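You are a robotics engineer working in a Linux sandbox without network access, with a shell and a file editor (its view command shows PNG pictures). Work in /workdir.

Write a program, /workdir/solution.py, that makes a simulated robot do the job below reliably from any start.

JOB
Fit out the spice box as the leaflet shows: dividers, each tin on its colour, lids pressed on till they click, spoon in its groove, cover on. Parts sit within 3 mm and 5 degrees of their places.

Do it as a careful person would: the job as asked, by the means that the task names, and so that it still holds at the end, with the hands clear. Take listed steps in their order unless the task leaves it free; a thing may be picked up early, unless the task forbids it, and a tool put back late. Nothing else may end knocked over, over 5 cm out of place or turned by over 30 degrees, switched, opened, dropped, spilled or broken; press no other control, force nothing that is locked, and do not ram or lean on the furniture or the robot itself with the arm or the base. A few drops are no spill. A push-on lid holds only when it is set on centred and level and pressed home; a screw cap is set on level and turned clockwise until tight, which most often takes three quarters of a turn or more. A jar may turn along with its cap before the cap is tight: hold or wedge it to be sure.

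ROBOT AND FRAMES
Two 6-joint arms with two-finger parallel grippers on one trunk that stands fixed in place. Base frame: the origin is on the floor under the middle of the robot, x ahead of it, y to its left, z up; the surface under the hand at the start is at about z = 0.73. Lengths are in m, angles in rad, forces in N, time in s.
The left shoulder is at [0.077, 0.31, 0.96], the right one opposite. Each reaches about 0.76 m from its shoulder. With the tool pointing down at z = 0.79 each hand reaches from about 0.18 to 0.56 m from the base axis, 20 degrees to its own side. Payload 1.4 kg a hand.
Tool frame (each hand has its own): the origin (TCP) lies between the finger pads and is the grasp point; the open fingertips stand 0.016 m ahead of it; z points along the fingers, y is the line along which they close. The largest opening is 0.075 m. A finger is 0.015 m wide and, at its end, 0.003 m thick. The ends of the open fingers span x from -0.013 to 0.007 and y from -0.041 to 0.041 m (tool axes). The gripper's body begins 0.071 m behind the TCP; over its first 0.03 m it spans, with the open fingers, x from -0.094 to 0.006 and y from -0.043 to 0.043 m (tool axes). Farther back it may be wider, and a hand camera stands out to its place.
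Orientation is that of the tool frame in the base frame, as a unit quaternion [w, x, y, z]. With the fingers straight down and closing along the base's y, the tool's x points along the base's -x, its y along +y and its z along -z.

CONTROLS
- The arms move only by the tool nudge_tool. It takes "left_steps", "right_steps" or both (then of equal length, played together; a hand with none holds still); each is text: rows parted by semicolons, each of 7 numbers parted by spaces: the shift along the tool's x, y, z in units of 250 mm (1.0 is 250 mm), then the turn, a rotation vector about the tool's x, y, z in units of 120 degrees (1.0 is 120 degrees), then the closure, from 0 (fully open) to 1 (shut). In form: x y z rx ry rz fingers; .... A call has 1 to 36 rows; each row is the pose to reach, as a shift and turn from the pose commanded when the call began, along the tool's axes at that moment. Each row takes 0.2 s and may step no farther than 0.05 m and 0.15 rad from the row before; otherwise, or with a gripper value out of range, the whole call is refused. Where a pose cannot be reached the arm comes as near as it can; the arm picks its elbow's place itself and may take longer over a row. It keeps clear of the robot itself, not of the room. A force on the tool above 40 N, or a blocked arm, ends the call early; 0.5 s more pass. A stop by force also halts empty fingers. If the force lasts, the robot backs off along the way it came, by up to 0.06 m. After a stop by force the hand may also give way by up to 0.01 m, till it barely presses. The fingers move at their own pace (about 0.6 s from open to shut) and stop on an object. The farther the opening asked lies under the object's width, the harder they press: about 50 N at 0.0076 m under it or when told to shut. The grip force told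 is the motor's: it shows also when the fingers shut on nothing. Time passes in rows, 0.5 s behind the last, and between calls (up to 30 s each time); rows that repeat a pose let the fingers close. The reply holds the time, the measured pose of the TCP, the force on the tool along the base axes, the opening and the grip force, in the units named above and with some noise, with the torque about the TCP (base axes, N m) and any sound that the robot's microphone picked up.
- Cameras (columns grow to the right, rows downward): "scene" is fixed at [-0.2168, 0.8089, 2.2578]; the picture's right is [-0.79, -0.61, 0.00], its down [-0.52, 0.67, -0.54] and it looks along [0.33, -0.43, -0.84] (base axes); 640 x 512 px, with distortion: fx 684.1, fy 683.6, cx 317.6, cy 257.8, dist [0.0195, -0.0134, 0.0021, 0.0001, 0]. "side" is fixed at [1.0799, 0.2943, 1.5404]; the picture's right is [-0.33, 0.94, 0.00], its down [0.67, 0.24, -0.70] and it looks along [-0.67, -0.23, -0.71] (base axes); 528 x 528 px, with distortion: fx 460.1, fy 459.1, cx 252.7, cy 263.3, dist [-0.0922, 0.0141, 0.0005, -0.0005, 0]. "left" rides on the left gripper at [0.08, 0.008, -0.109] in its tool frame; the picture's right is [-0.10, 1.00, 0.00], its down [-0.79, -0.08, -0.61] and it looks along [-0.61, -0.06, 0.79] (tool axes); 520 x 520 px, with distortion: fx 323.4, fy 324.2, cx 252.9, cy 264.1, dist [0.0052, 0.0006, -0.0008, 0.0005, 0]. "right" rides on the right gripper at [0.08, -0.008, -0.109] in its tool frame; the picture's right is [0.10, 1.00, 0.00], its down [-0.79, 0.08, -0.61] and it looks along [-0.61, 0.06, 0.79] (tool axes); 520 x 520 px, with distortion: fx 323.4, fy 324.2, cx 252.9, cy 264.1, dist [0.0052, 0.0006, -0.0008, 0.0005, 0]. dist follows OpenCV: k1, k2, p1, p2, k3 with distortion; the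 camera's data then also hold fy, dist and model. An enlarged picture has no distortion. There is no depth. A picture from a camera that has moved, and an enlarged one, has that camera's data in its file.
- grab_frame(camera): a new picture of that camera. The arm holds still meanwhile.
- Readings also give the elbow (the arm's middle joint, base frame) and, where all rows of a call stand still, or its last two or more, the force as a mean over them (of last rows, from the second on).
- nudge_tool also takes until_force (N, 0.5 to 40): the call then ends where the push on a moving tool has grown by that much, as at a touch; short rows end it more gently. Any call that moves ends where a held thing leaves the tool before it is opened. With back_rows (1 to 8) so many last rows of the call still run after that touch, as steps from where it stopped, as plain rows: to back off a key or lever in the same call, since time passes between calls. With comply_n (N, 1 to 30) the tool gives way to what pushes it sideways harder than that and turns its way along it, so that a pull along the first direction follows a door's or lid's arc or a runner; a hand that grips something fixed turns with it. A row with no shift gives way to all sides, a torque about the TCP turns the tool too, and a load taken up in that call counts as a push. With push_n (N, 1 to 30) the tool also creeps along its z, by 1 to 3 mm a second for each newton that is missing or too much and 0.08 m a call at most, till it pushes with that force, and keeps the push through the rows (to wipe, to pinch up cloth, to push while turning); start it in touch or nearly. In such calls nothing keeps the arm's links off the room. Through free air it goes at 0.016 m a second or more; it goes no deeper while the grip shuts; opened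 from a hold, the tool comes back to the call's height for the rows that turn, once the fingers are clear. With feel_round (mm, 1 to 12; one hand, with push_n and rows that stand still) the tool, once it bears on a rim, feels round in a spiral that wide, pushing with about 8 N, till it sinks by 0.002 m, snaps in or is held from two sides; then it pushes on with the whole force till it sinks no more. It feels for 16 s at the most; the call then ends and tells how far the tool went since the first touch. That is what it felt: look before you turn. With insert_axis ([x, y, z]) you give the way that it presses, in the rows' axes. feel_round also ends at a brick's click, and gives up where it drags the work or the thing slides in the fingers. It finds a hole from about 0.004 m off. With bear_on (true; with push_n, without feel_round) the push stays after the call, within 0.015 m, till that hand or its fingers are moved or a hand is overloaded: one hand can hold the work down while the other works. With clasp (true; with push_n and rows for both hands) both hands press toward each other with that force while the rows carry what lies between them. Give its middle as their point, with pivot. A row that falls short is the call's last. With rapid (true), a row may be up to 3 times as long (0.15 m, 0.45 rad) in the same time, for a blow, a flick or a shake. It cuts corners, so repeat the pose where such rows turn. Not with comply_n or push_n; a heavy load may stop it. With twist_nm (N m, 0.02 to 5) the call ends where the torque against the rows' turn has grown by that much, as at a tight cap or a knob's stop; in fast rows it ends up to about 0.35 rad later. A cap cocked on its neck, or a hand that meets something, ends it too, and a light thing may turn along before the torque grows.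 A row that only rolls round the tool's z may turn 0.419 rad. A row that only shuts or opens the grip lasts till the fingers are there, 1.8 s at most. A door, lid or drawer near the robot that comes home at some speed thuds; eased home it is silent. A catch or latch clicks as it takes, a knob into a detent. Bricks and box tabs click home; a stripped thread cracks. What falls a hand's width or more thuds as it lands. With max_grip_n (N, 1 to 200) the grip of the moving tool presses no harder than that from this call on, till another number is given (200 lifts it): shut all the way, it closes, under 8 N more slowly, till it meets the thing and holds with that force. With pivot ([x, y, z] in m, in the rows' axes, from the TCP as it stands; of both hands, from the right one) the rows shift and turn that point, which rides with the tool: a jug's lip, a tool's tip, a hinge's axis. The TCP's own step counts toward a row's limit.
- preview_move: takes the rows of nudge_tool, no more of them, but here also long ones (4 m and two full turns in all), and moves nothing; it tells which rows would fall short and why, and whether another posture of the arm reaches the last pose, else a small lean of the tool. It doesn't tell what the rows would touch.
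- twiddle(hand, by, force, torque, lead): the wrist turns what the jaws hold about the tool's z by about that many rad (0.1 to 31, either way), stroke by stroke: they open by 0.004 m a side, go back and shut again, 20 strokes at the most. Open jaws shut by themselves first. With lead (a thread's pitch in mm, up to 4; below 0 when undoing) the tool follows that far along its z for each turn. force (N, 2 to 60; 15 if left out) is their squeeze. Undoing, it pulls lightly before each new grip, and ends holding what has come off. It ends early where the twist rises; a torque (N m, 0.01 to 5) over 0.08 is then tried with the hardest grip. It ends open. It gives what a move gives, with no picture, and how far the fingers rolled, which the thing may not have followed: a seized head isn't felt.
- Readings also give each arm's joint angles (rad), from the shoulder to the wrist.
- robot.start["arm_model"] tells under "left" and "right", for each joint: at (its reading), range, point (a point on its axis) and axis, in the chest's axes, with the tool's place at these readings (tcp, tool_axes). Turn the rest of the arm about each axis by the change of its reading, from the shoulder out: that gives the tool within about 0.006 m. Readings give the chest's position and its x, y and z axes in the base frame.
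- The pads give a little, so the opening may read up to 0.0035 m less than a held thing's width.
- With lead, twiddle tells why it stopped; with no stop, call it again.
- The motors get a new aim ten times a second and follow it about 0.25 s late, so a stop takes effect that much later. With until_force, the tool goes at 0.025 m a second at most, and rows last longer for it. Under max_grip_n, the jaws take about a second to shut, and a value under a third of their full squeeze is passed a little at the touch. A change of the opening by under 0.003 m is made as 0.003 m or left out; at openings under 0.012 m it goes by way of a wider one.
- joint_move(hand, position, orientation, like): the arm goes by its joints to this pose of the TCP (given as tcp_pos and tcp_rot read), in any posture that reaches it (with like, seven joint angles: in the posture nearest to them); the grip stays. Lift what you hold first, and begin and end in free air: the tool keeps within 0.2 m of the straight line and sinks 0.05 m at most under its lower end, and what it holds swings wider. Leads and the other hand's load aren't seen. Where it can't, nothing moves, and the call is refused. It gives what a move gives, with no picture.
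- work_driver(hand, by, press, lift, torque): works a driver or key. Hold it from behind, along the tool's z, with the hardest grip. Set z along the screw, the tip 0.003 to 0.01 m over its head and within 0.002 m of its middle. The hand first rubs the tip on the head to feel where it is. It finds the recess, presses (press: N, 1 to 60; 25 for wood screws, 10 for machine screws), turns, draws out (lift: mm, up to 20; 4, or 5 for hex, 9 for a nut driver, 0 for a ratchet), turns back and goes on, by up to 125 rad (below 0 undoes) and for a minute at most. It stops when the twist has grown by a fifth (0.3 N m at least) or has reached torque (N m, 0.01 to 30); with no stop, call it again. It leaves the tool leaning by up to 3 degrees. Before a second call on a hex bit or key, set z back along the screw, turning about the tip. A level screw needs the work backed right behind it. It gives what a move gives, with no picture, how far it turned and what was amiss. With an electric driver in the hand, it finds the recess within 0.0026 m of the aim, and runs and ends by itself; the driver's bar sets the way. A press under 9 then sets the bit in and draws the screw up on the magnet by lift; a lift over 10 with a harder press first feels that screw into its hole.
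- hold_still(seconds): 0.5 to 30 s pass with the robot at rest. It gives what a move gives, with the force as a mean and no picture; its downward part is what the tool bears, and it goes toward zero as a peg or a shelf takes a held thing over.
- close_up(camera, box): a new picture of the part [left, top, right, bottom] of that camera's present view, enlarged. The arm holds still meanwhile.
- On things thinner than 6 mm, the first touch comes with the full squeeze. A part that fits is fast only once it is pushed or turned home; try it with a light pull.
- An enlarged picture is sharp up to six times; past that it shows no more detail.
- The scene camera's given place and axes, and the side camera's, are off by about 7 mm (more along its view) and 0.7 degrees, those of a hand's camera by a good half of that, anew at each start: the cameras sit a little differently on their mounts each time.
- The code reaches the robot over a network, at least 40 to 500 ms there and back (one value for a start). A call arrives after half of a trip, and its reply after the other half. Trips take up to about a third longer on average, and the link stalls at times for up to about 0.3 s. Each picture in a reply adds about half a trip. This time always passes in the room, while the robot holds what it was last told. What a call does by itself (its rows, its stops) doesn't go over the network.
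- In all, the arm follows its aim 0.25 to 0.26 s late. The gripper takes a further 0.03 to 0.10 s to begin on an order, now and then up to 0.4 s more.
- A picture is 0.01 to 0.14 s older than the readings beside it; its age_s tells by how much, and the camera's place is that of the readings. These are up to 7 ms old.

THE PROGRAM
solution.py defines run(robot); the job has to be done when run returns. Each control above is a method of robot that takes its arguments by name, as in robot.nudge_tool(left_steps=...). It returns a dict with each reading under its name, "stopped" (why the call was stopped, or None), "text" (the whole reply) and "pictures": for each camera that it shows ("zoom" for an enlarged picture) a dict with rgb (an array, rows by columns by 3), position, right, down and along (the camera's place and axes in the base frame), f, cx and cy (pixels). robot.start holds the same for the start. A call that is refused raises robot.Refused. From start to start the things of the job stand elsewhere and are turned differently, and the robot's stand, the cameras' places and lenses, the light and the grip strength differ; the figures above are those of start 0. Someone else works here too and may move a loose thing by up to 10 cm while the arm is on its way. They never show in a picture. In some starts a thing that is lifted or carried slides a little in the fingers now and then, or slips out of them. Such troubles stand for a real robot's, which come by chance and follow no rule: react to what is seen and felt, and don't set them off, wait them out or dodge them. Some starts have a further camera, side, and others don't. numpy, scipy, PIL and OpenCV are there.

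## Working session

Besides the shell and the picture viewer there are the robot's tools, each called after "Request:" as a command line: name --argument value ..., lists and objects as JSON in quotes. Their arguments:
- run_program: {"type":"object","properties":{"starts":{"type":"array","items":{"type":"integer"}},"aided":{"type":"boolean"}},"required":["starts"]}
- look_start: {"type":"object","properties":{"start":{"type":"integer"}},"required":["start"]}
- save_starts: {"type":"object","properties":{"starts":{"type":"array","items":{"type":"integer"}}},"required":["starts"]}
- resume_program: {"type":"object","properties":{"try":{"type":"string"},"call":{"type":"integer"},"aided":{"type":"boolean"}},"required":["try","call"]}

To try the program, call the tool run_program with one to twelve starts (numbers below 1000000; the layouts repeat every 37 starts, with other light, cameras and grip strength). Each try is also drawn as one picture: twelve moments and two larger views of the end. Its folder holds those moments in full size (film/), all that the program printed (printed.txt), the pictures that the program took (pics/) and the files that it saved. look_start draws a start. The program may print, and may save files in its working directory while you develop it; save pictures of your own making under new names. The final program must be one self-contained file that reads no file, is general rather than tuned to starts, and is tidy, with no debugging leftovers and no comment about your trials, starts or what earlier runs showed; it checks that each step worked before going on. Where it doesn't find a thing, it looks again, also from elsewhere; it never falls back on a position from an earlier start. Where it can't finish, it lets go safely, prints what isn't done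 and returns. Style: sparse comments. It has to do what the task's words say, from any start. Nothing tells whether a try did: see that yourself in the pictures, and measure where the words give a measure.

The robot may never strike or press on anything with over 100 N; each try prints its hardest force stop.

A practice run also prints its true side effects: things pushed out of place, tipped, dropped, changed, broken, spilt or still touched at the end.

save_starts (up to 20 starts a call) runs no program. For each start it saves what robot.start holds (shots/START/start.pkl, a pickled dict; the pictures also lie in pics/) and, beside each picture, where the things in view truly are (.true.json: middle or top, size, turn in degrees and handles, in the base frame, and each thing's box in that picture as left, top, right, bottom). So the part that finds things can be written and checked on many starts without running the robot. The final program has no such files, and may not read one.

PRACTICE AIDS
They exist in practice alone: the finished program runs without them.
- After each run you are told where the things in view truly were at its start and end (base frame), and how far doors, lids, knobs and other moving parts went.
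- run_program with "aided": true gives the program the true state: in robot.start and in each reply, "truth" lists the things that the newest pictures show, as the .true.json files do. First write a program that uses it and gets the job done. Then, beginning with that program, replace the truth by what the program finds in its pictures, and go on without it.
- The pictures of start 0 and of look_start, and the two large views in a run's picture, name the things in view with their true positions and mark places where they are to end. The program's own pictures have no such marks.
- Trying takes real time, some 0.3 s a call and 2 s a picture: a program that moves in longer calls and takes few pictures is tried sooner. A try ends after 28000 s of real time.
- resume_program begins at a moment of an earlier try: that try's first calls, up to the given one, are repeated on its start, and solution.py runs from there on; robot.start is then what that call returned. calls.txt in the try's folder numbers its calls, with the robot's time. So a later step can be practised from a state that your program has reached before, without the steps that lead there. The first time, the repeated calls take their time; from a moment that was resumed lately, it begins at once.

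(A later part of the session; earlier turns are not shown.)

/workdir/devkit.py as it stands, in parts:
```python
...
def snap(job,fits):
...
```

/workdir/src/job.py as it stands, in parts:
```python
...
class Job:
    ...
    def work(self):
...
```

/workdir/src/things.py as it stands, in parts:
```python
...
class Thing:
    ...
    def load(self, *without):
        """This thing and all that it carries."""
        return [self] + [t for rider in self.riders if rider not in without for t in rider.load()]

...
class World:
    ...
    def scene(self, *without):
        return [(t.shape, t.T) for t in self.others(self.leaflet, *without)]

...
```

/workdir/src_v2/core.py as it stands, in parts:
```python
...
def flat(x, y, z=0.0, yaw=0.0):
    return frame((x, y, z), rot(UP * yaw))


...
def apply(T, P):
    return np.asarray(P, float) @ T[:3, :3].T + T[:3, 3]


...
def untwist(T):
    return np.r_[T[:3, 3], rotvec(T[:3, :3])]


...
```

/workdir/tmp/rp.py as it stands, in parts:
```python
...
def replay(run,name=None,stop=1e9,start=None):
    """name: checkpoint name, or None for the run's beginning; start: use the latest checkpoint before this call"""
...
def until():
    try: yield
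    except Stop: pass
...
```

```bash
cd /workdir && cat devkit.py pipeline.py build.py && cat solution.py && cat tmp/ed.py tmp/rp.py
```

```text
import sys; sys.path.insert(0,'/workdir'); sys.path.insert(0,'/workdir/src')
import pickle, time
class Rec:
    """logs every call"""
    def __init__(s,robot):
        s._r=robot; s.base=0; s.start=robot.start; s.Refused=robot.Refused
        s.log=[('start',{},{k:v for k,v in robot.start.items() if k!='pictures'},0)]; s.t0=time.time()
    def __getattr__(s,name):
        def f(**k):
            r=getattr(s._r,name)(**k)
            s.log.append((name,k,{a:b for a,b in r.items() if a!='pictures'},time.time()-s.t0)); return r
        return f
    def count(s): return len(s.log)-1+s.base
    def save(s): pickle.dump(s.log,open('log.pkl','wb'))
import os, glob, traceback, numpy as np
np.set_printoptions(precision=1,suppress=True,linewidth=170)
def key(r): return '_'.join('%.4f'%v for v in [r['t']/100,*r['left_tcp_pos'],*r['right_tcp_pos']])
def checkpoint(job,name):
    """pickle the job with the number of calls made so far"""
    R=job.link.robot
    if R.log[-1][0] in('grab_frame','close_up'): job.link.call('hold_still',seconds=.5)
    job.debug=None
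    if job.trip is not None: job.trip.views=None
    job.__dict__.pop('after',None)
    for a in job.arms:
        if a.lens is not None: a.lens=__import__('copy').copy(a.lens); a.lens.rgb=a.lens.img=a.lens.tones=a.lens.blocked=None
    job.link.robot=None; last=job.link.last; job.link.last={k:v for k,v in last.items() if k not in('pictures','truth')}
    n=len(R.log)-1+R.base; os.makedirs('/workdir/ck',exist_ok=True)
    pickle.dump((job,n,name),open(f'/workdir/ck/{key(last)}.pkl','wb')); job.link.robot=R; job.link.last=last
    print(f'{name}@{n}',end=' ',flush=True)
def restore(R):
    if R.start['t']==0: return None
    vec=lambda k:np.array(k.split('_'),float); me=vec(key(R.start))
    f=min(glob.glob('/workdir/ck/*.pkl'),key=lambda f:np.linalg.norm(vec(os.path.basename(f)[:-4])-me)); print('restored, off by %.4f'%np.linalg.norm(vec(os.path.basename(f)[:-4])-me))
    job,R.base,name=pickle.load(open(f,'rb')); job.link.robot=R; job.link.last=R.start; job.stage=name; return job
def mm(d): return ' '.join(f'{v:.1f}' for v in np.r_[np.asarray(d[:3])*1e3,np.degrees(d[3:])])
def harness(f):
    def run(robot):
        R=Rec(robot)
        try: f(R)
        except Exception: print('\n'.join(traceback.format_exc().splitlines()[-7:]))
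        finally: R.save()
    return run
def refresh(J):
    """take shapes, grasps and the like from the current code"""
    import job
    class S: start=J.start0; Refused=Exception
    N=job.Job(S())
    for a,b in zip(J.world.things,N.world.things):
        for k,v in b.__dict__.items():
            if k not in('T','done','riders','last','tin','fast','tries') and not (a.kind=='lid' and k in('seat','name')) or k not in a.__dict__: a.__dict__[k]=v
    for a,b in [(J,N),(J.link,N.link),(J.world,N.world),*zip(J.arms,N.arms)]:
        for k,v in b.__dict__.items(): a.__dict__.setdefault(k,v)
    for a in J.arms:
        if a.lens is None: a.look()
def begin(R):
    import job
    J=restore(R)
    if J is None:
        J=job.Job(R); J.start0={k:v for k,v in R.start.items() if k not in('pictures','truth')}; J.survey(); checkpoint(J,'S')
    else: refresh(J)
    job.Job.after=lambda s,t: t.done and checkpoint(s,t.kind[0]+str(s.world.parts.index(t)))
    return J

def note(*words): print(*words,file=open('notes.txt','a'))
def snap(job,fits):
    import cv2
    from core import apply
    ims={}
    for f in fits:
        k=0
        for t in getattr(f,'traces',[]):
            im=ims.setdefault(id(t.view),np.ascontiguousarray((255*(t.view.img[:,:,::-1]/255)**.75).astype(np.uint8)))
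            g=f.good[k:k+len(t.P)] if f.count else np.zeros(len(t.P),bool); k+=len(t.P)
            uv=t.view.project(apply(f.T,t.P)) if f is fits[-1] else t.uv
            for (u,v),ok in zip(np.rint(uv).astype(int),g):
                if 0<=v<im.shape[0] and 0<=u<im.shape[1]: im[v,u]=((0,255,0) if ok else (255,0,255)) if f is fits[-1] else ((255,255,0) if ok else (0,0,255))
    if ims: cv2.imwrite('d%04d.png'%job.link.robot.count(),np.hstack([cv2.resize(i,(520,520)) for i in ims.values()]))
def which(R):
    d=[np.linalg.norm(np.r_[R.start['left_tcp_pos'],R.start['right_tcp_pos']]-v) for v in np.load('/workdir/tmp/homes.npy')]
    return int(np.argmin(d))
import sys; sys.path.insert(0,'/workdir')
from devkit import *
from job import *
@harness
def run(R):
    J=begin(R)
    try: J.work()
    except Trouble as t: print('STOPPED',t)
    J.leave()
    print('left:',[t.name for t in J.world.todo()])
import re
HEAD='''"""Fit out the spice box: dividers, tins, lids, spoon and cover.

Things are found by their colours and then placed exactly by fitting their edges in the hand cameras' pictures.
One hand carries each part while the other one's camera watches it go into the box.
"""
'''
PARTS=[('core','Geometry and pictures'),('kin','Kinematics'),('fit','Fitting shapes to pictures'),('tones','Colours'),('shapes','Shapes'),
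 ('find','Seeking things'),('things','The things on the table'),('arm','Moving an arm'),('calib','Calibration'),('plan0','Poses to look from'),('grasps','Grasps'),('job','The job'),('main',None)]
out=HEAD
for k,(name,title) in enumerate(PARTS):
    lines=[l for l in open(f'/workdir/src/{name}.py').read().split('\n') if not l.rstrip().endswith('#dev')]
    text='\n'.join(lines).strip('\n')+'\n'
    if k==0:
        i=text.index('\nUP ='); out+=text[:i]+f'\n# {title}\n'+text[i:]
    else:
        out+='\n\n'+(f'# {title}\n\n' if title else '')+text
out=re.sub(r'\n{4,}','\n\n\n',out)
assert '#dev' not in out and 'note(' not in out and 'self.said' not in out
compile(out,'solution.py','exec'); open('/workdir/final.py','w').write(out); print(out.count('\n'),'lines; longest',max(map(len,out.split('\n'))))
import sys; sys.path.insert(0,'/workdir')
from devkit import *
from job import *
CORNERS=np.array([[x,y,z] for x,z in((.0054,.0152),(-.0061,.0157)) for y in(-.0029,.0029)])
def drag(J,lid,roll,leans):
    W=J.world; arm=J.nearest_arm(lid.T[:3,3]); out=np.r_[unit(lid.T[:2,3]-arm.chain.base),0]; b=np.arctan2(out[1],out[0]); best=None
    for side in(1,-1):
      for lean in leans:
       for sk in (0,.15,-.15):
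        R=pointing(b+sk,lean)@rot(UP*side*roll); c=CORNERS[np.argmin((CORNERS@R.T)[:,2])]
        T=frame(lid.T[:3,3]*[1,1,0]-.017*out+UP*(TABLE+.0115)-R@c,R); way=-.012*out
        cost=stroke_effort(W,arm,lid,T,way)+.2*lean
        if best is None or cost<best[0]: best=cost,T,lean,side
    cost,T,lean,side=best; note('drag roll %.1f lean %.1f side %d r %.3f cost %.2f bend %.2f'%(roll,lean,side,arm.span(lid.T),cost,arm.chain.bend(arm.posture(T))))
    if not np.isfinite(cost): return
    J.trip=trip=Trip(arm,lid,[Grasp(inv(lid.T)@T)],[(0,lid.T)],[(0,lid.T)])
    J.approach(trip); T0=lid.T; p0=arm.pose()
    arm.slide(-UP*.011,.002); p1=arm.pose(); note('  pressed',mm(untwist(p1)-untwist(p0))[:16],arm.reading('wrist_force'))
    arm.slide(-out*.025,.003); p2=arm.pose(); note('  dragged',mm(untwist(p2)-untwist(p1))[:16],arm.reading('wrist_force'))
    arm.slide(UP*.05,.006); arm.sync()
    f=W.fit(lid,frame(-out*.01)@lid.T,arm.look(),.025); snap(J,[f]); lid.put(lid.stand(f.T)); note('  lid moved in %.1f'%((T0-f.T)[:3,3]@out*1e3),mm(untwist(inv(T0)@f.T)),'%.2f'%f.support)
@harness
def run(R):
    s=which(R); J=begin(R); W=J.world
    if s in(11,13,23):
        lids=sorted([l for l in W.lids if l.T is not None],key=lambda l:J.nearest_arm(l.T[:3,3]).span(l.T))
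        for lid,roll,leans in[(lids[-1],np.pi/2,(.8,.9,1,1.1)),(lids[-1],1.0,(.7,.8,.9,1,1.1)),(lids[2],0,(.7,)),(lids[1],np.pi/2,(1.,)),(lids[1],1.,(.9,))]:
            try: drag(J,lid,roll,leans)
            except Trouble as t: note('TROUBLE',t); J.recover(t)
    W.parts=W.dividers if s in(8,18) else [W.spoon] if s in (11,13) else [] if s==23 else [W.spoon,W.cover]
    try: J.work()
    except Trouble as t: print('STOPPED',t)
    J.leave()
    print('left:',[t.name for t in J.world.todo()])
def sub(f,a,b,n=1):
    f='/workdir/src/'+f; s=open(f).read(); assert a in s,(f,a); open(f,'w').write(s.replace(a,b,n))
def between(f,a,b,new):
    f='/workdir/src/'+f; s=open(f).read(); i=s.index(a); j=s.index(b,i) if b else len(s); open(f,'w').write(s[:i]+new+s[j:])
"""replay a recorded run offline from a checkpoint: J=replay('036_start21','s0',stop) ; then call J.work() inside `with until():`"""
import sys; sys.path.insert(0,'/workdir')
from devkit import *; from job import *; import devkit, json, contextlib
class Stop(BaseException): pass
def loadpic(f):
    p=json.load(open(f[:-4]+'.json')); p['rgb']=cv2.imread(f)[:,:,::-1].copy(); return p
class Player:
    Refused=type('Refused',(Exception,),{})
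    def __init__(s,d):
        s.L=pickle.load(open(d+'/log.pkl','rb')); s.d=d
        s.base=int([l for l in open(d+'/calls.txt') if l[0].isdigit()][-1].split()[0])-(len(s.L)-1)
        fs=sorted((f for f in glob.glob(d+'/pics/*.png') if '/000_' not in f),key=lambda f:int(os.path.basename(f).split('_')[0]))
        idx=[i for i,l in enumerate(s.L) if l[0] in('grab_frame','close_up')]; fs=fs[len(fs)-len(idx):]
        s.pic=dict(zip(idx,fs)); s.i=0; s.stop=1e9; s.start=s.L[0][2]; s.log=[('start',)]
    def count(s): return s.i+s.base
    def __getattr__(s,name):
        def f(**k):
            if s.count()>=s.stop or s.i+1>=len(s.L): raise Stop
            if s.L[s.i+1][0]=='hold_still' and name!='hold_still': s.i+=1
            s.i+=1; n,kk,r,_=s.L[s.i]
            if n!=name: print('diverged at',s.count(),n,name); raise Stop
            r=dict(r)
            if s.i in s.pic: r['pictures']={'zoom' if n=='close_up' else k['camera']:loadpic(s.pic[s.i])}
            return r
        return f
def replay(run,name=None,stop=1e9,start=None):
    """name: checkpoint name, or None for the run's beginning; start: use the latest checkpoint before this call"""
    d=glob.glob(f'/workdir/runs/{run}*')[0]; P=Player(d); P.stop=stop
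    os.makedirs('/workdir/tmp/rp',exist_ok=True); os.chdir('/workdir/tmp/rp'); [os.remove(f) for f in glob.glob('*')]
    Job.after=lambda *a:None
    if name is None and start is None:
        J=Job(P); return J
    found=[]
    for i,l in enumerate(P.L):
        if 'left_tcp_pos' in l[2] and os.path.exists(f'/workdir/ck/{key(l[2])}.pkl'):
            J,n,nm=pickle.load(open(f'/workdir/ck/{key(l[2])}.pkl','rb'))
            if nm==name or name is None and n<=start: found.append((J,n))
    J,n=found[-1]; P.i=n-P.base; J.link.robot=P
    for a in J.arms:
        if a.lens is None: a.lens=1
    devkit.refresh(J); return J
@contextlib.contextmanager
def until():
    try: yield
    except Stop: pass
def notes(): print(open('notes.txt').read())
```

```bash
cd /workdir && cat runs/042_start34/notes.txt | cut -c1-200 | head -50; grep -n "def pointing" -A8 src/*.py; grep -n "def upright" -A10 src/core.py; cat src/plan0.py tmp/plan37.py
```

```text
survey ['rac64', 'red45', 'yel58', 'gre58', 'blu57', 'bla49', 'pur58', 'lid94', 'lid91', 'lid88', 'lid85', 'lid84', 'lid75', 'spo85', 'cov51']
spoon left final cost 0.27 lean 0 bend 1.49 1.20 t 75.8 call 41
 one 0.97/112 0.1 -2.9 6.6 0.2 5.3 2.7
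 seen 0.55/191 0.7 -2.5 3.1 0.7 3.8 3.3 z 3.7 c 47
 seen 0.74/82 -2.2 -1.1 -0.4 0.0 0.0 -0.8 z 3.2 c 49
 trim 6 0.8 1.3 -5.3 0.2
TROUBLE the fingers do not get to the spoon c 55
spoon left final cost 0.67 lean 0 bend 1.49 1.27 t 118.8 call 56
 one 0.88/102 -3.3 -1.2 7.8 -0.7 3.3 -0.6
 seen 0.70/242 -1.3 -1.2 1.7 -6.1 1.4 -0.8 z 4.9 c 62
 seen 0.73/79 -2.1 -1.0 0.7 0.0 0.0 0.1 z 5.7 c 64
 trim 5 1.0 -0.4 1.2 0.1
 grip 0.0046 59.9
  obs 7.8 -1.7 53.7 -0.3 3.2 0.3 | 0.32/42 7.2 0.2 -5.4 -0.1 2.1 0.0 | 0.92/496 -0.8 1.3 0.9 0.2 0.1 0.1 0.76/583 -1.6 -3.3 0.5 0.1 0.1 0.2 | F 1.1 c 75
  obs -9.1 1.1 21.7 0.2 5.8 0.2 | 0.29/38 -0.8 -0.1 -8.9 -0.1 7.4 0.1 | 0.74/538 0.0 -0.0 -0.1 -0.0 -0.0 -0.0 0.90/442 1.2 -0.1 0.0 -0.0 -0.1 0.0 | F 0.2 c 78
  obs 3.8 -0.7 19.6 -0.1 -4.5 0.1 | 0.26/31 0.6 -0.3 -3.4 -0.1 2.2 0.2 | 0.73/540 0.4 0.0 -0.1 -0.0 -0.0 -0.0 0.95/410 0.2 -0.1 0.9 0.0 -0.1 0.0 | F -1.4 c 81
  obs -1.3 0.9 1.7 -0.2 0.5 0.1 | 0.41/46 -3.4 -0.0 -3.8 -0.1 3.3 0.3 | 0.70/462 0.1 0.1 -0.1 -0.0 0.0 0.0 0.92/366 0.5 -0.9 -1.0 0.0 0.2 -0.2 | F 3.9 c 84
  obs -1.8 0.5 1.8 0.4 0.2 0.1 | 0.39/44 -4.2 0.0 -3.4 -0.1 2.3 0.3 | 0.70/461 0.1 0.1 -0.1 -0.0 0.0 -0.0 0.91/360 0.2 -0.3 -0.6 -0.1 -0.2 0.1 | F 5.6 c 88
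  obs 1.4 0.1 3.2 0.3 -1.0 -0.0 | 0.43/47 -6.1 0.1 -1.6 -0.1 1.0 0.4 | 0.68/430 0.1 0.2 -0.1 -0.0 0.0 -0.0 0.89/330 -0.0 -0.5 -0.3 -0.0 0.1 -0.1 | F 8.6 c 92
  obs 0.3 1.2 2.1 0.7 1.5 -0.1 | 0.46/49 -8.0 0.1 -2.2 -0.1 1.8 0.3 | 0.67/411 0.1 0.1 -0.1 -0.0 0.1 0.0 0.91/327 -1.8 0.6 -0.6 -0.1 -0.1 0.2 | F 12.4 c 96
  obs 0.2 0.9 2.4 0.7 2.0 -0.1 | 0.49/50 -8.8 0.2 -1.9 -0.1 2.7 0.3 | 0.65/403 -0.0 0.1 -0.1 -0.0 0.1 -0.0 0.93/333 -0.1 -0.5 0.0 -0.0 -0.0 0.1 | F 12.4 c 100
  obs -0.9 0.4 3.1 1.0 1.7 -0.1 | 0.48/49 -10.0 0.2 -1.3 -0.1 3.3 0.3 | 0.68/422 0.0 -0.1 -0.1 -0.0 0.0 -0.0 0.92/334 -0.1 0.3 -0.2 -0.0 -0.0 0.0 | F 14.0 c 104
  rests 0.1 0.4 3.4 0.7 1.8 -0.1 | 0.48/101 | 0.74/550 -0.7 -0.5 0.2 0.0 0.0 0.1 0.94/380 0.9 1.0 2.9 0.1 0.1 -0.1 c 108
   others
spoon left inside cost 0.41 lean 5 bend 1.24 1.24 t 205.4 call 108
 seen 0.62/66 3.8 -1.5 -0.5 0.0 -0.0 0.1 z 32.8 c 111
 seen 0.83/80 -16.7 1.0 -0.5 0.0 -0.0 1.8 z 32.8 c 113
 trim 4 0.3 0.4 0.8 0.1
 grip 0.0049 60.2
  obs -15.3 0.5 4.7 0.0 6.1 1.4 | 0.88/76 -1.5 0.2 3.5 -0.5 -0.7 0.0 | 0.86/319 1.5 0.0 1.0 0.2 -0.2 0.0 0.64/382 -3.1 -3.1 0.7 0.1 0.2 0.2 | F 1.6 c 121
  obs -9.8 -1.0 4.2 -0.1 4.9 0.4 | 0.92/86 -1.3 0.1 3.2 -0.5 1.5 0.0 | 0.65/392 0.2 -0.1 -0.1 -0.0 -0.0 -0.0 0.93/315 1.3 -0.8 0.2 -0.0 -0.2 -0.1 | F 1.3 c 125
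  obs 4.3 -0.9 2.3 -0.1 -0.1 0.2 | 0.70/70 -0.9 0.3 2.7 -0.5 0.8 0.1 | 0.67/400 0.1 0.1 -0.0 -0.0 -0.0 -0.0 0.92/307 -1.0 0.5 -0.1 0.1 0.1 0.0 | F -0.1 c 129
  obs 3.4 0.7 4.1 -0.0 -0.2 0.2 | 0.88/92 -0.9 0.0 2.8 -0.5 0.9 0.2 | 0.67/409 0.1 0.1 -0.1 -0.0 -0.0 -0.0 0.93/315 -1.4 0.4 -0.1 0.0 0.1 0.1 | F 1.0 c 133
  obs -0.9 0.9 2.8 -0.2 0.6 0.2 | 0.82/81 -1.2 0.1 2.8 -0.5 1.3 0.3 | 0.66/400 0.0 0.0 -0.1 -0.0 -0.0 0.0 0.93/314 0.1 -0.5 -0.3 0.0 0.0 -0.0 | F 2.0 c 137
  rests -0.8 0.9 -0.0 -0.4 -0.2 -0.2 | 0.95/213 | 0.76/570 0.1 0.1 -0.1 -0.0 -0.1 -0.0 0.95/393 0.5 -0.2 1.5 0.0 0.0 -0.0 c 141
   others
cover left final cost 0.55 lean 10 bend 0.88 0.89 t 261.2 call 142
 seen 0.97/369 1.4 1.0 -0.0 0.1 -0.2 0.1 z 0.2 c 144
 seen 0.96/326 0.2 0.2 0.1 0.0 -0.0 0.0 z 0.2 c 146
 trim 0 -0.4 -0.3 -0.6 -0.1
 grip 0.0227 60.2
  obs 3.7 0.9 60.2 -0.3 -0.3 -0.6 | 0.83/311 1.6 1.3 0.1 -0.1 0.0 -0.2 | F -1.0 c 151
  box  0.83/754 0.2 0.1 -0.1 -0.0 -0.1 -0.0 0.61/327 -0.0 0.2 -0.0 0.0 0.0 -0.0
  obs 2.4 4.9 32.2 -2.1 1.8 0.3 | 0.79/402 -2.2 0.7 -0.3 -0.1 0.0 0.4 | F -2.9 c 153
  obs 2.5 -0.2 17.3 -2.7 2.5 0.1 | 0.79/409 0.4 -0.4 -0.8 -0.1 0.0 -0.2 | F -2.0 c 155
  obs 5.1 5.0 16.8 -2.0 2.2 0.1 | 0.80/413 1.2 0.3 1.1 0.3 -0.1 -0.1 | F -0.8 c 157
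  obs -1.9 -0.3 5.2 -1.5 1.9 -0.1 | 0.78/404 1.1 -0.2 -1.1 0.1 -0.1 -0.2 | F -5.1 c 159
  obs -1.9 -0.3 -0.2 -0.0 -0.2 -0.1 | 0.79/414 -0.2 -1.5 0.3 -1.0 0.3 -0.3 | F -1.1 c 161
  obs -1.9 -0.3 -0.6 -0.1 -0.1 -0.1 | 0.81/453 0.1 0.0 -0.4 -0.1 0.1 0.0 | F -1.8 c 164
src/kin.py:10:def pointing(yaw, lean=0.0):
src/kin.py-11-    """Tool axes with the camera looking toward yaw and the fingers leaning that way."""
src/kin.py-12-    return rot(UP * yaw) @ rot([0, -lean, 0]) @ DOWN
src/kin.py-13-
src/kin.py-14-
src/kin.py-15-class Chain:
src/kin.py-16-    """One arm's kinematics as its motors know them."""
src/kin.py-17-
src/kin.py-18-    def __init__(self, start, name):
67:def upright(T, pitched=False):
68-    """T without its tilt, or with no other tilt than that of its x axis."""
69-    return flat(*T[:3, 3], yaw_of(T)) @ frame(R=rot([0, -np.arcsin(T[2, 0]) * pitched, 0]))
70-
71-
72-def orthonormal(R):
73-    U, _, Vt = np.linalg.svd(R)
74-    return U @ Vt
75-
76-
77-def from_quat(q):
from arm import *  #dev

SURVEY = {"left": [(0.3, 0.1, 0.2), (0.3, 0.1, -0.15), (-0.4, -0.3, -0.15), (-0.4, -0.3, 0.3), (-0.9, -0.8, 0.1)],
          "right": [(0.2, -0.25, 0.3), (0.2, -0.1, -0.15), (0.8, 0.5, -0.15), (0.8, 0.3, 0.3), (0.8, 0.8, 0.25)]}
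PARK = {"left": (0.27, 0.43, 1.0), "right": (0.29, -0.31, 1.0)}
WATCH = {"left": (0.29, 0.47, 1.05), "right": (0.28, -0.28, 1.05)}
SEARCH = [(0.33, 0.42), (0.52, 0.42), (0.3, 0.15), (0.5, 0.15), (0.3, -0.08), (0.55, -0.08), (0.3, -0.3), (0.58, -0.3)]


def survey_pose(arm, bearing, yaw, lean):
    r = 0.29 + 0.2 * lean
    return frame(np.r_[arm.chain.base + r * np.array([np.cos(bearing), np.sin(bearing)]), 0.97], pointing(yaw, lean))


def park_pose(arm):
    return frame(PARK[arm.name], pointing(0, 0.1))


def watch_pose(arm, point):
    eye = np.array(WATCH[arm.name])
    way = point - eye
    R = pointing(np.arctan2(way[1], way[0]), np.arctan2(np.hypot(*way[:2]), -way[2]) - 0.32)
    return frame(eye - R @ arm.mount[:3, 3], R)


def gazing(arm, point, R, distance, row=130):
    """The tool's pose with these axes from which its camera has the point in the given row."""
    ray = R @ arm.mount[:3, :3] @ unit([0, (row - 264) / 324, 1])
    return frame(point - distance * ray - R @ arm.mount[:3, 3], R)


def calibration_poses(arm, centre, count):
    """Poses that see the box and together tell the most about the arm's errors."""
    rng = np.random.default_rng(0)
    bearing = np.arctan2(*(centre[:2] - arm.chain.base)[::-1])
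    poses = []
    for yaw, lean, side, distance in rng.uniform([-1.7, -0.25, -0.5, 0.25], [1.7, 0.55, 0.5, 0.36], (1500, 4)):
        T = gazing(arm, centre, pointing(bearing + yaw, lean) @ rot([side, 0, 0]), distance)
        steep = (T @ arm.mount)[2, 3] - centre[2] > 0.72 * distance
        if steep and T[2, 3] > TABLE + 0.14 and 0.27 < T[0, 3] < centre[0] + 0.02 and arm.reaches(T, 0.12):
            poses.append(T)
    rows = [arm.sensitivity(T)[1] * ERROR_SPREAD / np.repeat([0.0007, 0.002], 3)[:, None] for T in poses[:120]]
    info, chosen = np.eye(len(ERROR_SPREAD)), []
    for _ in range(count):
        best = int(np.argmax([np.linalg.slogdet(info + J.T @ J)[1] for J in rows]))
        J = rows.pop(best)
        info += J.T @ J
        chosen.append(poses.pop(best))
    return sorted(chosen, key=lambda T: arm.chain.joints(T)[5])
from tmp.ck import *
import json
def truth(s):
    T={}
    for f in glob.glob(f'/workdir/shots/{s}/pics/*.true.json'):
        d=json.load(open(f))
        for t in (d if isinstance(d,list) else d['things']): T[(t['name'],tuple(t['centre']))]=t
    return list(T.values())
NAMES=dict(cinnamon='red',ginger='yellow',cardamom='green',fennel='blue',pepper='black',cloves='purple')
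def build(s):
    class S: start=pickle.load(open(f'/workdir/shots/{s}/start.pkl','rb')); Refused=Exception
    J=Job(S()); W=J.world; k=0; ds=[]
    for t in truth(s):
        n,c,y=t['name'],t['centre'],np.radians(t['yaw'])
        if n=='spice box': W.box.put(flat(*c[:2],TABLE+FLOOR,y)@flat(0,.01825))
        elif n=='long divider': L=flat(*c[:2],TABLE,y)
        elif n=='short divider': ds.append(c)
        elif n=='tin lid' and k<6: W.lids[k].put(flat(*c[:2],TABLE)); k+=1
        elif n.endswith(' tin'): [x for x in W.tins if x.colour==NAMES[n.split()[0]]][0].put(flat(*c[:2],TABLE))
        elif 'spoon' in n: W.spoon.put(flat(*c[:2],c[2]-.003,y))
        elif 'cover' in n: W.cover.put(flat(*c[:2],TABLE,y))
    if apply(inv(L),ds[0])[1]>0: L=L@flat(0,0,0,np.pi)
    W.rack.put(L@flat(0,-.034)); W.wall=-.46
    xy=lattice((.2,-.45),(.8,.55),.004); J.bare=xy[W.distance(np.c_[xy,np.full(len(xy),TABLE+.004)],W.others())>.004]
    return J
def go(s):
    J=build(s); W=J.world; out=[]
    W.parts=[t for t in W.parts if t.T is not None]; 
    for t in W.parts:
        if t.kind=='lid' and t.tin is None: J.pair_lids()
        for leg in range(3):
            try: tr=J.plan(t)
            except Trouble: out.append(t.name[:3]+':XXX'); break
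            a=tr.arm; b=[a.chain.bend(a.posture(T@tr.grasp.T)) for T in(tr.source,tr.target)]
            be=a.berth(tr.source@tr.grasp.T,hand_points(tr.grasp.wide)[0]); roll=np.arcsin(tr.source[2,1])
            if tr.cost>2.5 or be<.016 or abs(roll)>.01 or b[1]<.65: out.append('%s:%s%s c%.1f l%.0f b%.2f/%.2f'%(t.name[:3],a.name[0].upper(),'f' if tr.final else 'r',tr.cost,np.degrees(tr.grasp.lean),*b)+(' be%.0f'%(be*1e3))*bool(be<.02)+(' ro%.2f'%roll)*bool(abs(roll)>.01))
            if t.kind=='tin': J.bare=np.vstack([J.bare,disc(.035,.004)+t.T[:2,3]])
            W.take(t)
            if tr.final: W.stow(t,W.box.T@tr.seat); break
            t.put(tr.target)
    print(s,' | '.join(out),flush=True)
if __name__=='__main__':
    for s in sys.argv[1:]: go(int(s))
```

```bash
cd /workdir && ls runs/042_start34/*.png | head -30; ./py tmp/tile.py tmp/a.png 1 1560 runs/042_start34/d0047.png runs/042_start34/d0062.png; cat tmp/tile.py; ./py - <<'E'
import pickle
L=pickle.load(open('/workdir/runs/042_start34/log.pkl','rb'))
for i in (47,62,64,75):
    for t in L[i][2].get('truth',[]):
        if 'spoon' in t['name']: print(i,t)
E
```

```text
runs/042_start34/d0047.png
runs/042_start34/d0049.png
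runs/042_start34/d0062.png
runs/042_start34/d0064.png
runs/042_start34/d0075.png
runs/042_start34/d0078.png
runs/042_start34/d0081.png
runs/042_start34/d0084.png
runs/042_start34/d0088.png
runs/042_start34/d0092.png
runs/042_start34/d0096.png
runs/042_start34/d0100.png
runs/042_start34/d0104.png
runs/042_start34/d0108.png
runs/042_start34/d0111.png
runs/042_start34/d0113.png
runs/042_start34/d0121.png
runs/042_start34/d0125.png
runs/042_start34/d0129.png
runs/042_start34/d0133.png
runs/042_start34/d0137.png
runs/042_start34/d0141.png
runs/042_start34/d0144.png
runs/042_start34/d0146.png
runs/042_start34/d0151.png
runs/042_start34/d0153.png
runs/042_start34/d0155.png
runs/042_start34/d0157.png
runs/042_start34/d0159.png
runs/042_start34/d0161.png
import sys, cv2, numpy as np
out=sys.argv[1]; cols=int(sys.argv[2]); W=int(sys.argv[3]); fs=sys.argv[4:]
T=[]
for f in fs:
    im=cv2.imread(f); sc=W/max(im.shape[:2]); im=cv2.resize(im,None,fx=sc,fy=sc,interpolation=cv2.INTER_AREA if sc<1 else cv2.INTER_CUBIC)
    T.append((im,f))
H=max(t.shape[0] for t,_ in T)
U=[]
for im,f in T:
    t=np.zeros((H,W,3),np.uint8); t[:im.shape[0],:im.shape[1]]=im[:H,:W]
    cv2.putText(t,f.split('/')[-1][:-4],(3,15),0,0.5,(0,255,255),1); U.append(t)
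while len(U)%cols: U.append(np.zeros((H,W,3),np.uint8))
cv2.imwrite(out,np.vstack([np.hstack(U[i:i+cols]) for i in range(0,len(U),cols)]))
47 {'name': 'steel spice spoon', 'centre': [0.317, 0.02, 0.737], 'size': [0.108, 0.021, 0.006], 'yaw': 8.0, 'tilt': 0, 'foot_top_z': [0.734, 0.74]}
62 {'name': 'steel spice spoon', 'centre': [0.314, 0.018, 0.737], 'size': [0.108, 0.021, 0.006], 'yaw': 7.0, 'tilt': 0, 'foot_top_z': [0.734, 0.74]}
64 {'name': 'steel spice spoon', 'centre': [0.314, 0.018, 0.737], 'size': [0.108, 0.021, 0.006], 'yaw': 7.0, 'tilt': 1, 'foot_top_z': [0.733, 0.741]}
75 {'name': 'steel spice spoon', 'centre': [0.414, 0.113, 0.822], 'size': [0.108, 0.021, 0.006], 'yaw': -90.0, 'tilt': 4, 'foot_top_z': [0.815, 0.829]}
```

View /workdir/tmp/a.png

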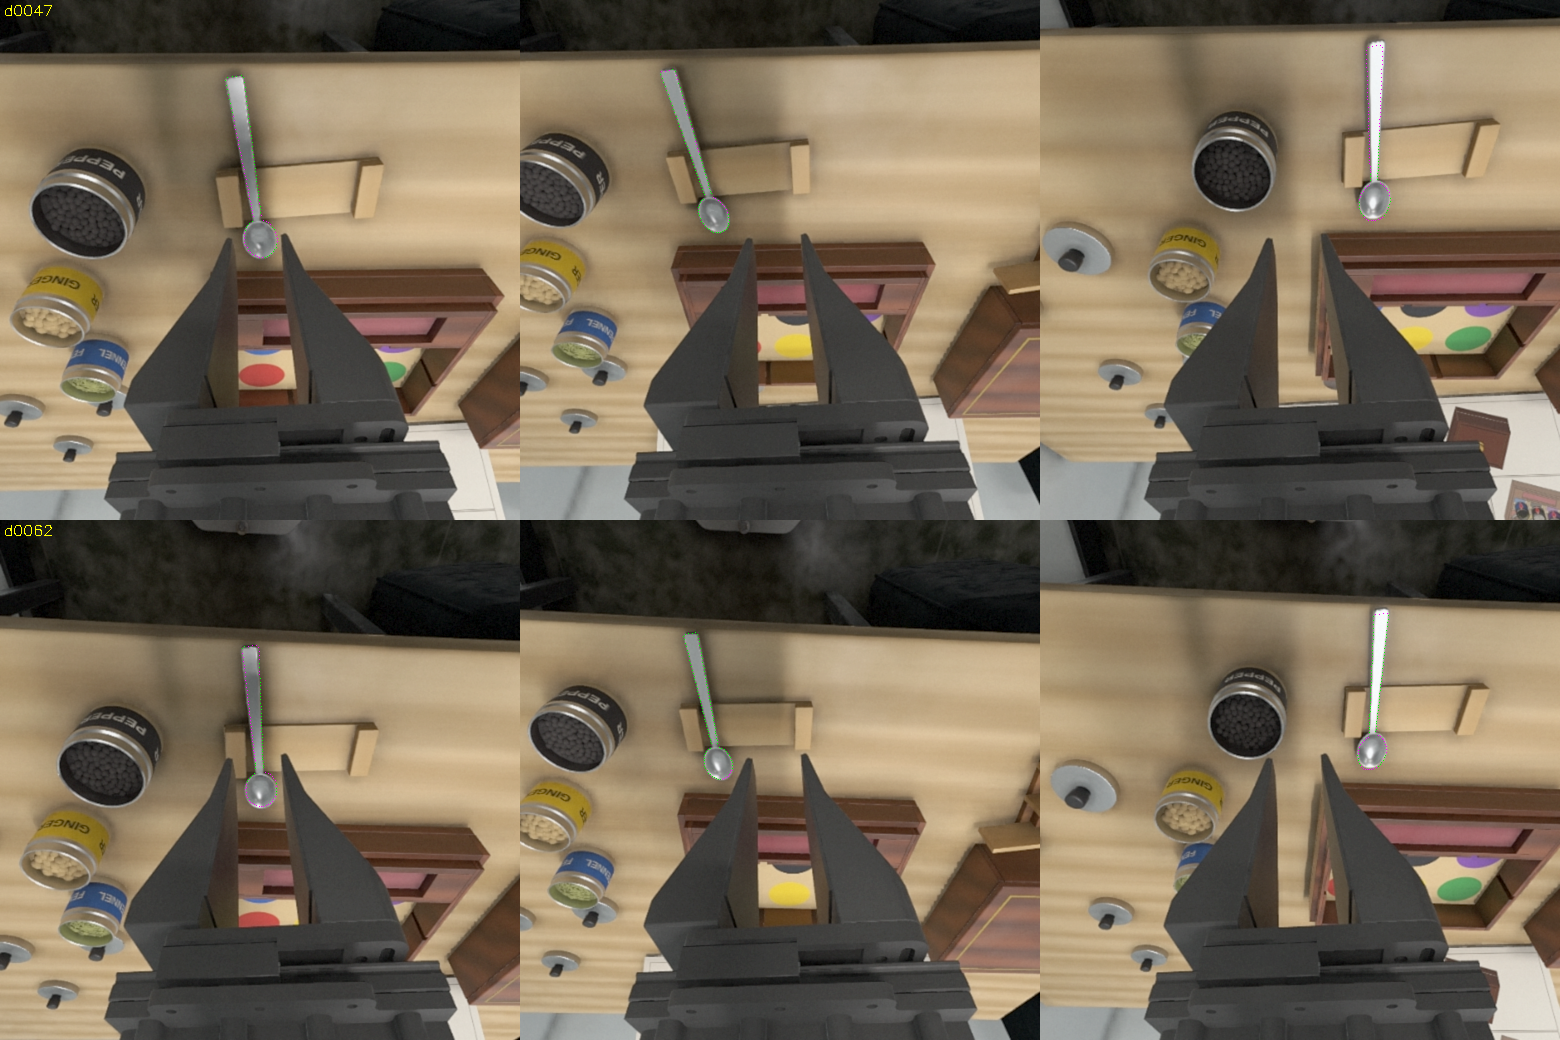

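```bash
cd /workdir && cat > tmp/t1.py <<'E'
from tmp.rp import *
J=replay('042_start34','S',80); W=J.world; W.parts=[W.spoon,W.cover]
orig=Job.observe
def observe(s,trip,anew=False):
    views=s.views(trip,anew); world,thing=s.world,trip.thing
    tool = inv(trip.held)
    pinch = flat(*apply(tool, [0, 0, 0.005]), np.arctan2(-tool[0, 1], tool[1, 1]))
    print('nominal',mm(untwist(trip.grasp.T @ trip.held)), 'grasp',mm(untwist(trip.grasp.T)))
    for vs in (views,views[:1],views[1:]):
      for slip in ([0.003, 0, 0.005, 0, 0.08, 0], [0.009, 0, 0.015, 0, 0.24, 0], [0.024, 0, 0.008, 0, 0.1, 0],[0.006,0.002,0.006,0,0.1,0]):
        fit = Fit(vs, thing.shape, views[0].tool @ trip.held, [0.004, 0.0006, 0.004, 0.006, 0.06, 0.005], world.scene(), slip, (0.002, 0.0012, 0.0008), 0.03, pinch)
        print(len(vs),slip,'%.2f/%d'%(fit.support,fit.count),[len(t.P) for t in fit.traces],mm(untwist(trip.grasp.T @ inv(views[0].tool) @ fit.T)),'|',mm(untwist(inv(world.box.T @ trip.seat) @ fit.T)))
    fit = Fit(views, thing.shape, views[0].tool @ trip.held, [1e-6]*6, world.scene(), None, (0.001,), 0.03, pinch); snap(s,[fit])
    T={t['name']:t for t in s.link.robot.L[s.link.robot.i][2]['truth']}
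    b,sp=T['spice box'],T['steel spice spoon']; print(b,sp)
    B=flat(*b['centre'][:2],.74,np.radians(b['yaw']))@flat(0,.01825); print(apply(inv(B@trip.seat),sp['centre']-UP*.003)*1e3)
    raise Stop
Job.observe=observe
with until(): J.work()
E
./py tmp/t1.py; cp tmp/rp/d0075.png tmp/a.png; ./py tmp/tile.py tmp/a.png 1 1560 tmp/a.png
```

```text
nominal 1.0 0.0 1.5 -0.1 -1.3 0.1 grasp -15.0 0.0 15.7 0.0 180.0 0.0
2 [0.003, 0, 0.005, 0, 0.08, 0] 0.38/51 [37, 97] 0.4 -0.0 -4.9 -0.1 2.5 0.0 | 1.0 -1.9 54.2 -0.3 3.5 0.2
2 [0.009, 0, 0.015, 0, 0.24, 0] 0.32/42 [33, 99] 7.2 0.2 -5.4 -0.1 2.1 0.0 | 7.8 -1.7 53.7 -0.3 3.2 0.3
2 [0.024, 0, 0.008, 0, 0.1, 0] 0.30/39 [31, 98] 7.5 0.3 -5.1 -0.1 2.1 0.0 | 8.1 -1.6 54.0 -0.3 3.1 0.3
2 [0.006, 0.002, 0.006, 0, 0.1, 0] 0.38/51 [37, 97] 0.4 -0.0 -5.2 -0.1 1.8 -0.0 | 1.0 -1.9 54.0 -0.3 2.9 0.2
1 [0.003, 0, 0.005, 0, 0.08, 0] 0.88/36 [41] -2.0 -0.1 -3.6 -0.1 -2.6 0.1 | -1.4 -2.0 55.6 -0.3 -1.6 0.3
1 [0.009, 0, 0.015, 0, 0.24, 0] 0.88/36 [41] -2.1 -0.1 -3.7 -0.1 -2.7 0.1 | -1.5 -2.0 55.6 -0.3 -1.7 0.3
1 [0.024, 0, 0.008, 0, 0.1, 0] 0.88/36 [41] -2.0 -0.1 -3.6 -0.1 -2.7 0.1 | -1.4 -2.0 55.6 -0.3 -1.7 0.3
1 [0.006, 0.002, 0.006, 0, 0.1, 0] 0.88/36 [41] -2.1 -0.1 -3.6 -0.1 -2.7 0.1 | -1.4 -2.0 55.6 -0.3 -1.6 0.3
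1 [0.003, 0, 0.005, 0, 0.08, 0] 0.33/32 [97] 2.8 -0.1 -4.7 -0.1 2.7 0.0 | 3.4 -2.0 54.4 -0.3 3.7 0.2
1 [0.009, 0, 0.015, 0, 0.24, 0] 0.31/31 [99] 7.3 0.1 -5.2 -0.1 2.2 0.1 | 7.9 -1.8 53.9 -0.3 3.2 0.3
1 [0.024, 0, 0.008, 0, 0.1, 0] 0.29/28 [98] 7.8 0.1 -4.9 -0.1 2.0 0.1 | 8.4 -1.7 54.1 -0.3 3.0 0.3
1 [0.006, 0.002, 0.006, 0, 0.1, 0] 0.35/34 [97] 2.5 -0.1 -4.8 -0.1 2.1 0.0 | 3.1 -2.0 54.3 -0.3 3.1 0.2
{'name': 'spice box', 'centre': [0.477, 0.09, 0.749], 'size': [0.199, 0.176, 0.038], 'yaw': -90.0, 'tilt': 0, 'foot_top_z': [0.73, 0.768]} {'name': 'steel spice spoon', 'centre': [0.414, 0.113, 0.822], 'size': [0.108, 0.021, 0.006], 'yaw': -90.0, 'tilt': 4, 'foot_top_z': [0.815, 0.829]}
[-23.   -2.2  59. ]
```

View /workdir/tmp/a.png

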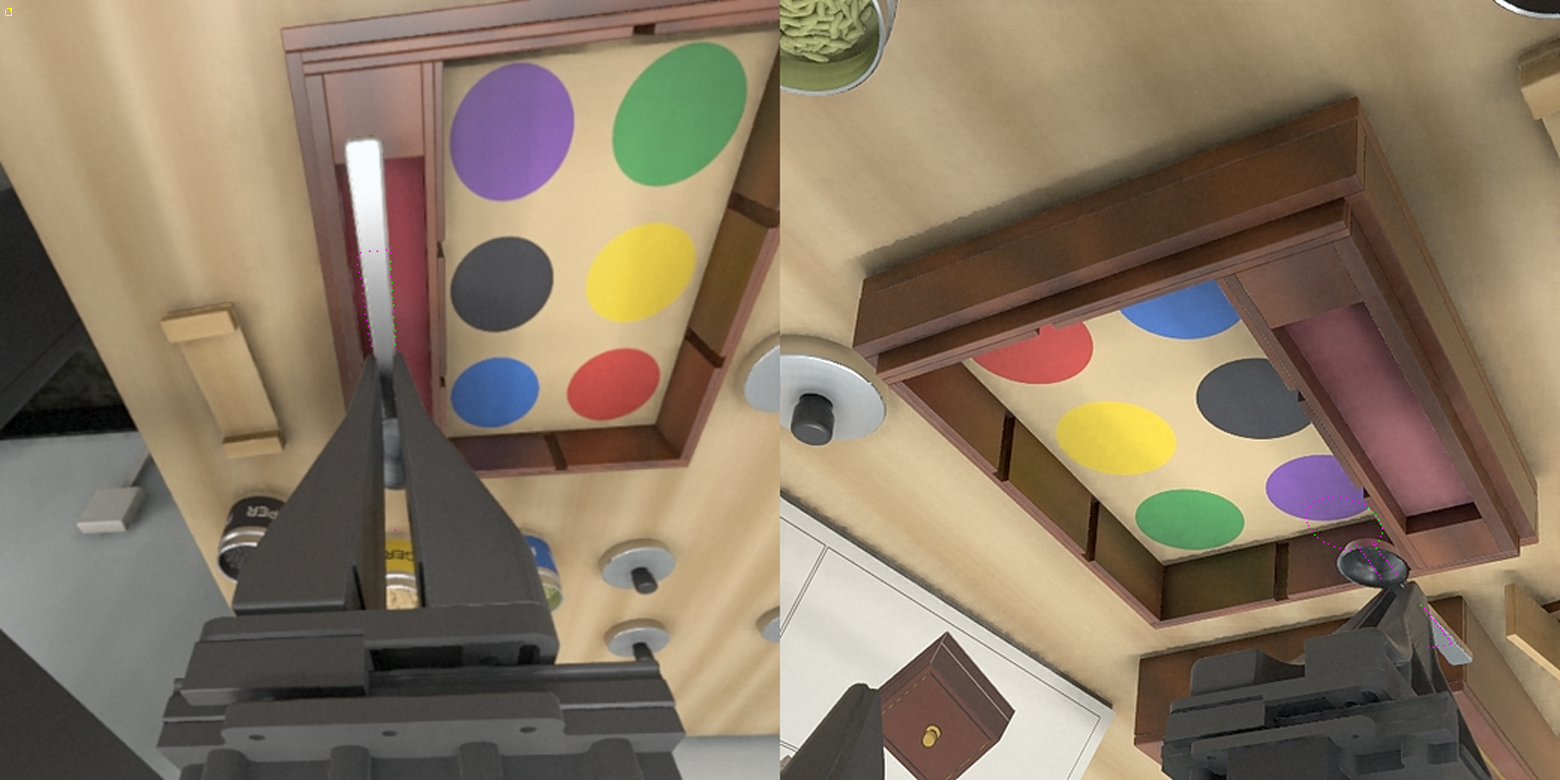

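```bash
cd /workdir && ./py - <<'E'
import pickle, numpy as np
L=pickle.load(open('/workdir/runs/042_start34/log.pkl','rb'))
for i in range(62,76):
    r=L[i][2]
    for t in r.get('truth',[]):
        if 'spoon' in t['name']: print(i,L[i][0],t['centre'],t['yaw'],t['tilt'],r.get('left_tcp_pos'),r.get('left_opening'),r.get('left_wrist_force'),(r.get('text') or '')[:80].replace('\n',' ') if 'stop' in (r.get('text') or '')[:200] else '')
E
```

```text
62 grab_frame [0.314, 0.018, 0.737] 7.0 0 None None None 
63 nudge_tool [0.314, 0.018, 0.737] 7.0 1 [0.2999, 0.0124, 0.7575] 0.0213 [-0.4, 1.5, 11.9] 
64 grab_frame [0.314, 0.018, 0.737] 7.0 1 None None None 
65 nudge_tool [0.314, 0.017, 0.737] 7.0 1 [0.299, 0.0115, 0.757] 0.0213 [1.2, 1.6, 15.5] 
66 nudge_tool [0.286, 0.017, 0.735] 8.0 5 [0.2946, 0.0122, 0.7513] 0.0213 [-2.2, 2.0, 7.1] 
67 nudge_tool [0.286, 0.017, 0.735] 8.0 5 [0.2953, 0.0122, 0.7523] 0.0213 [2.5, -3.9, -1.2] 
68 nudge_tool [0.287, 0.017, 0.735] 9.0 5 [0.2965, 0.0128, 0.7522] 0.0213 [-0.8, 0.0, -0.3] 
69 nudge_tool [0.287, 0.017, 0.735] 9.0 5 [0.2969, 0.0128, 0.7521] 0.0213 [-1.2, 1.0, -1.0] 
70 nudge_tool [0.289, 0.015, 0.736] 7.0 4 [0.2984, 0.0131, 0.7522] 0.0046 [0.1, -0.3, -0.1] 
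71 nudge_tool [0.294, 0.012, 0.752] 7.0 5 [0.3021, 0.0104, 0.7692] 0.0046 [0.9, -0.7, -3.3] 
72 nudge_tool [0.414, 0.113, 0.822] -90.0 4 [0.4142, 0.1042, 0.8378] 0.0046 [0.3, 0.6, 2.0] 
73 nudge_tool [0.414, 0.113, 0.822] -90.0 4 [0.4142, 0.1043, 0.8374] 0.0046 [-1.1, -0.7, 1.1] 
74 grab_frame [0.414, 0.113, 0.822] -90.0 4 None None None 
75 close_up [0.414, 0.113, 0.822] -90.0 4 None None None 
```

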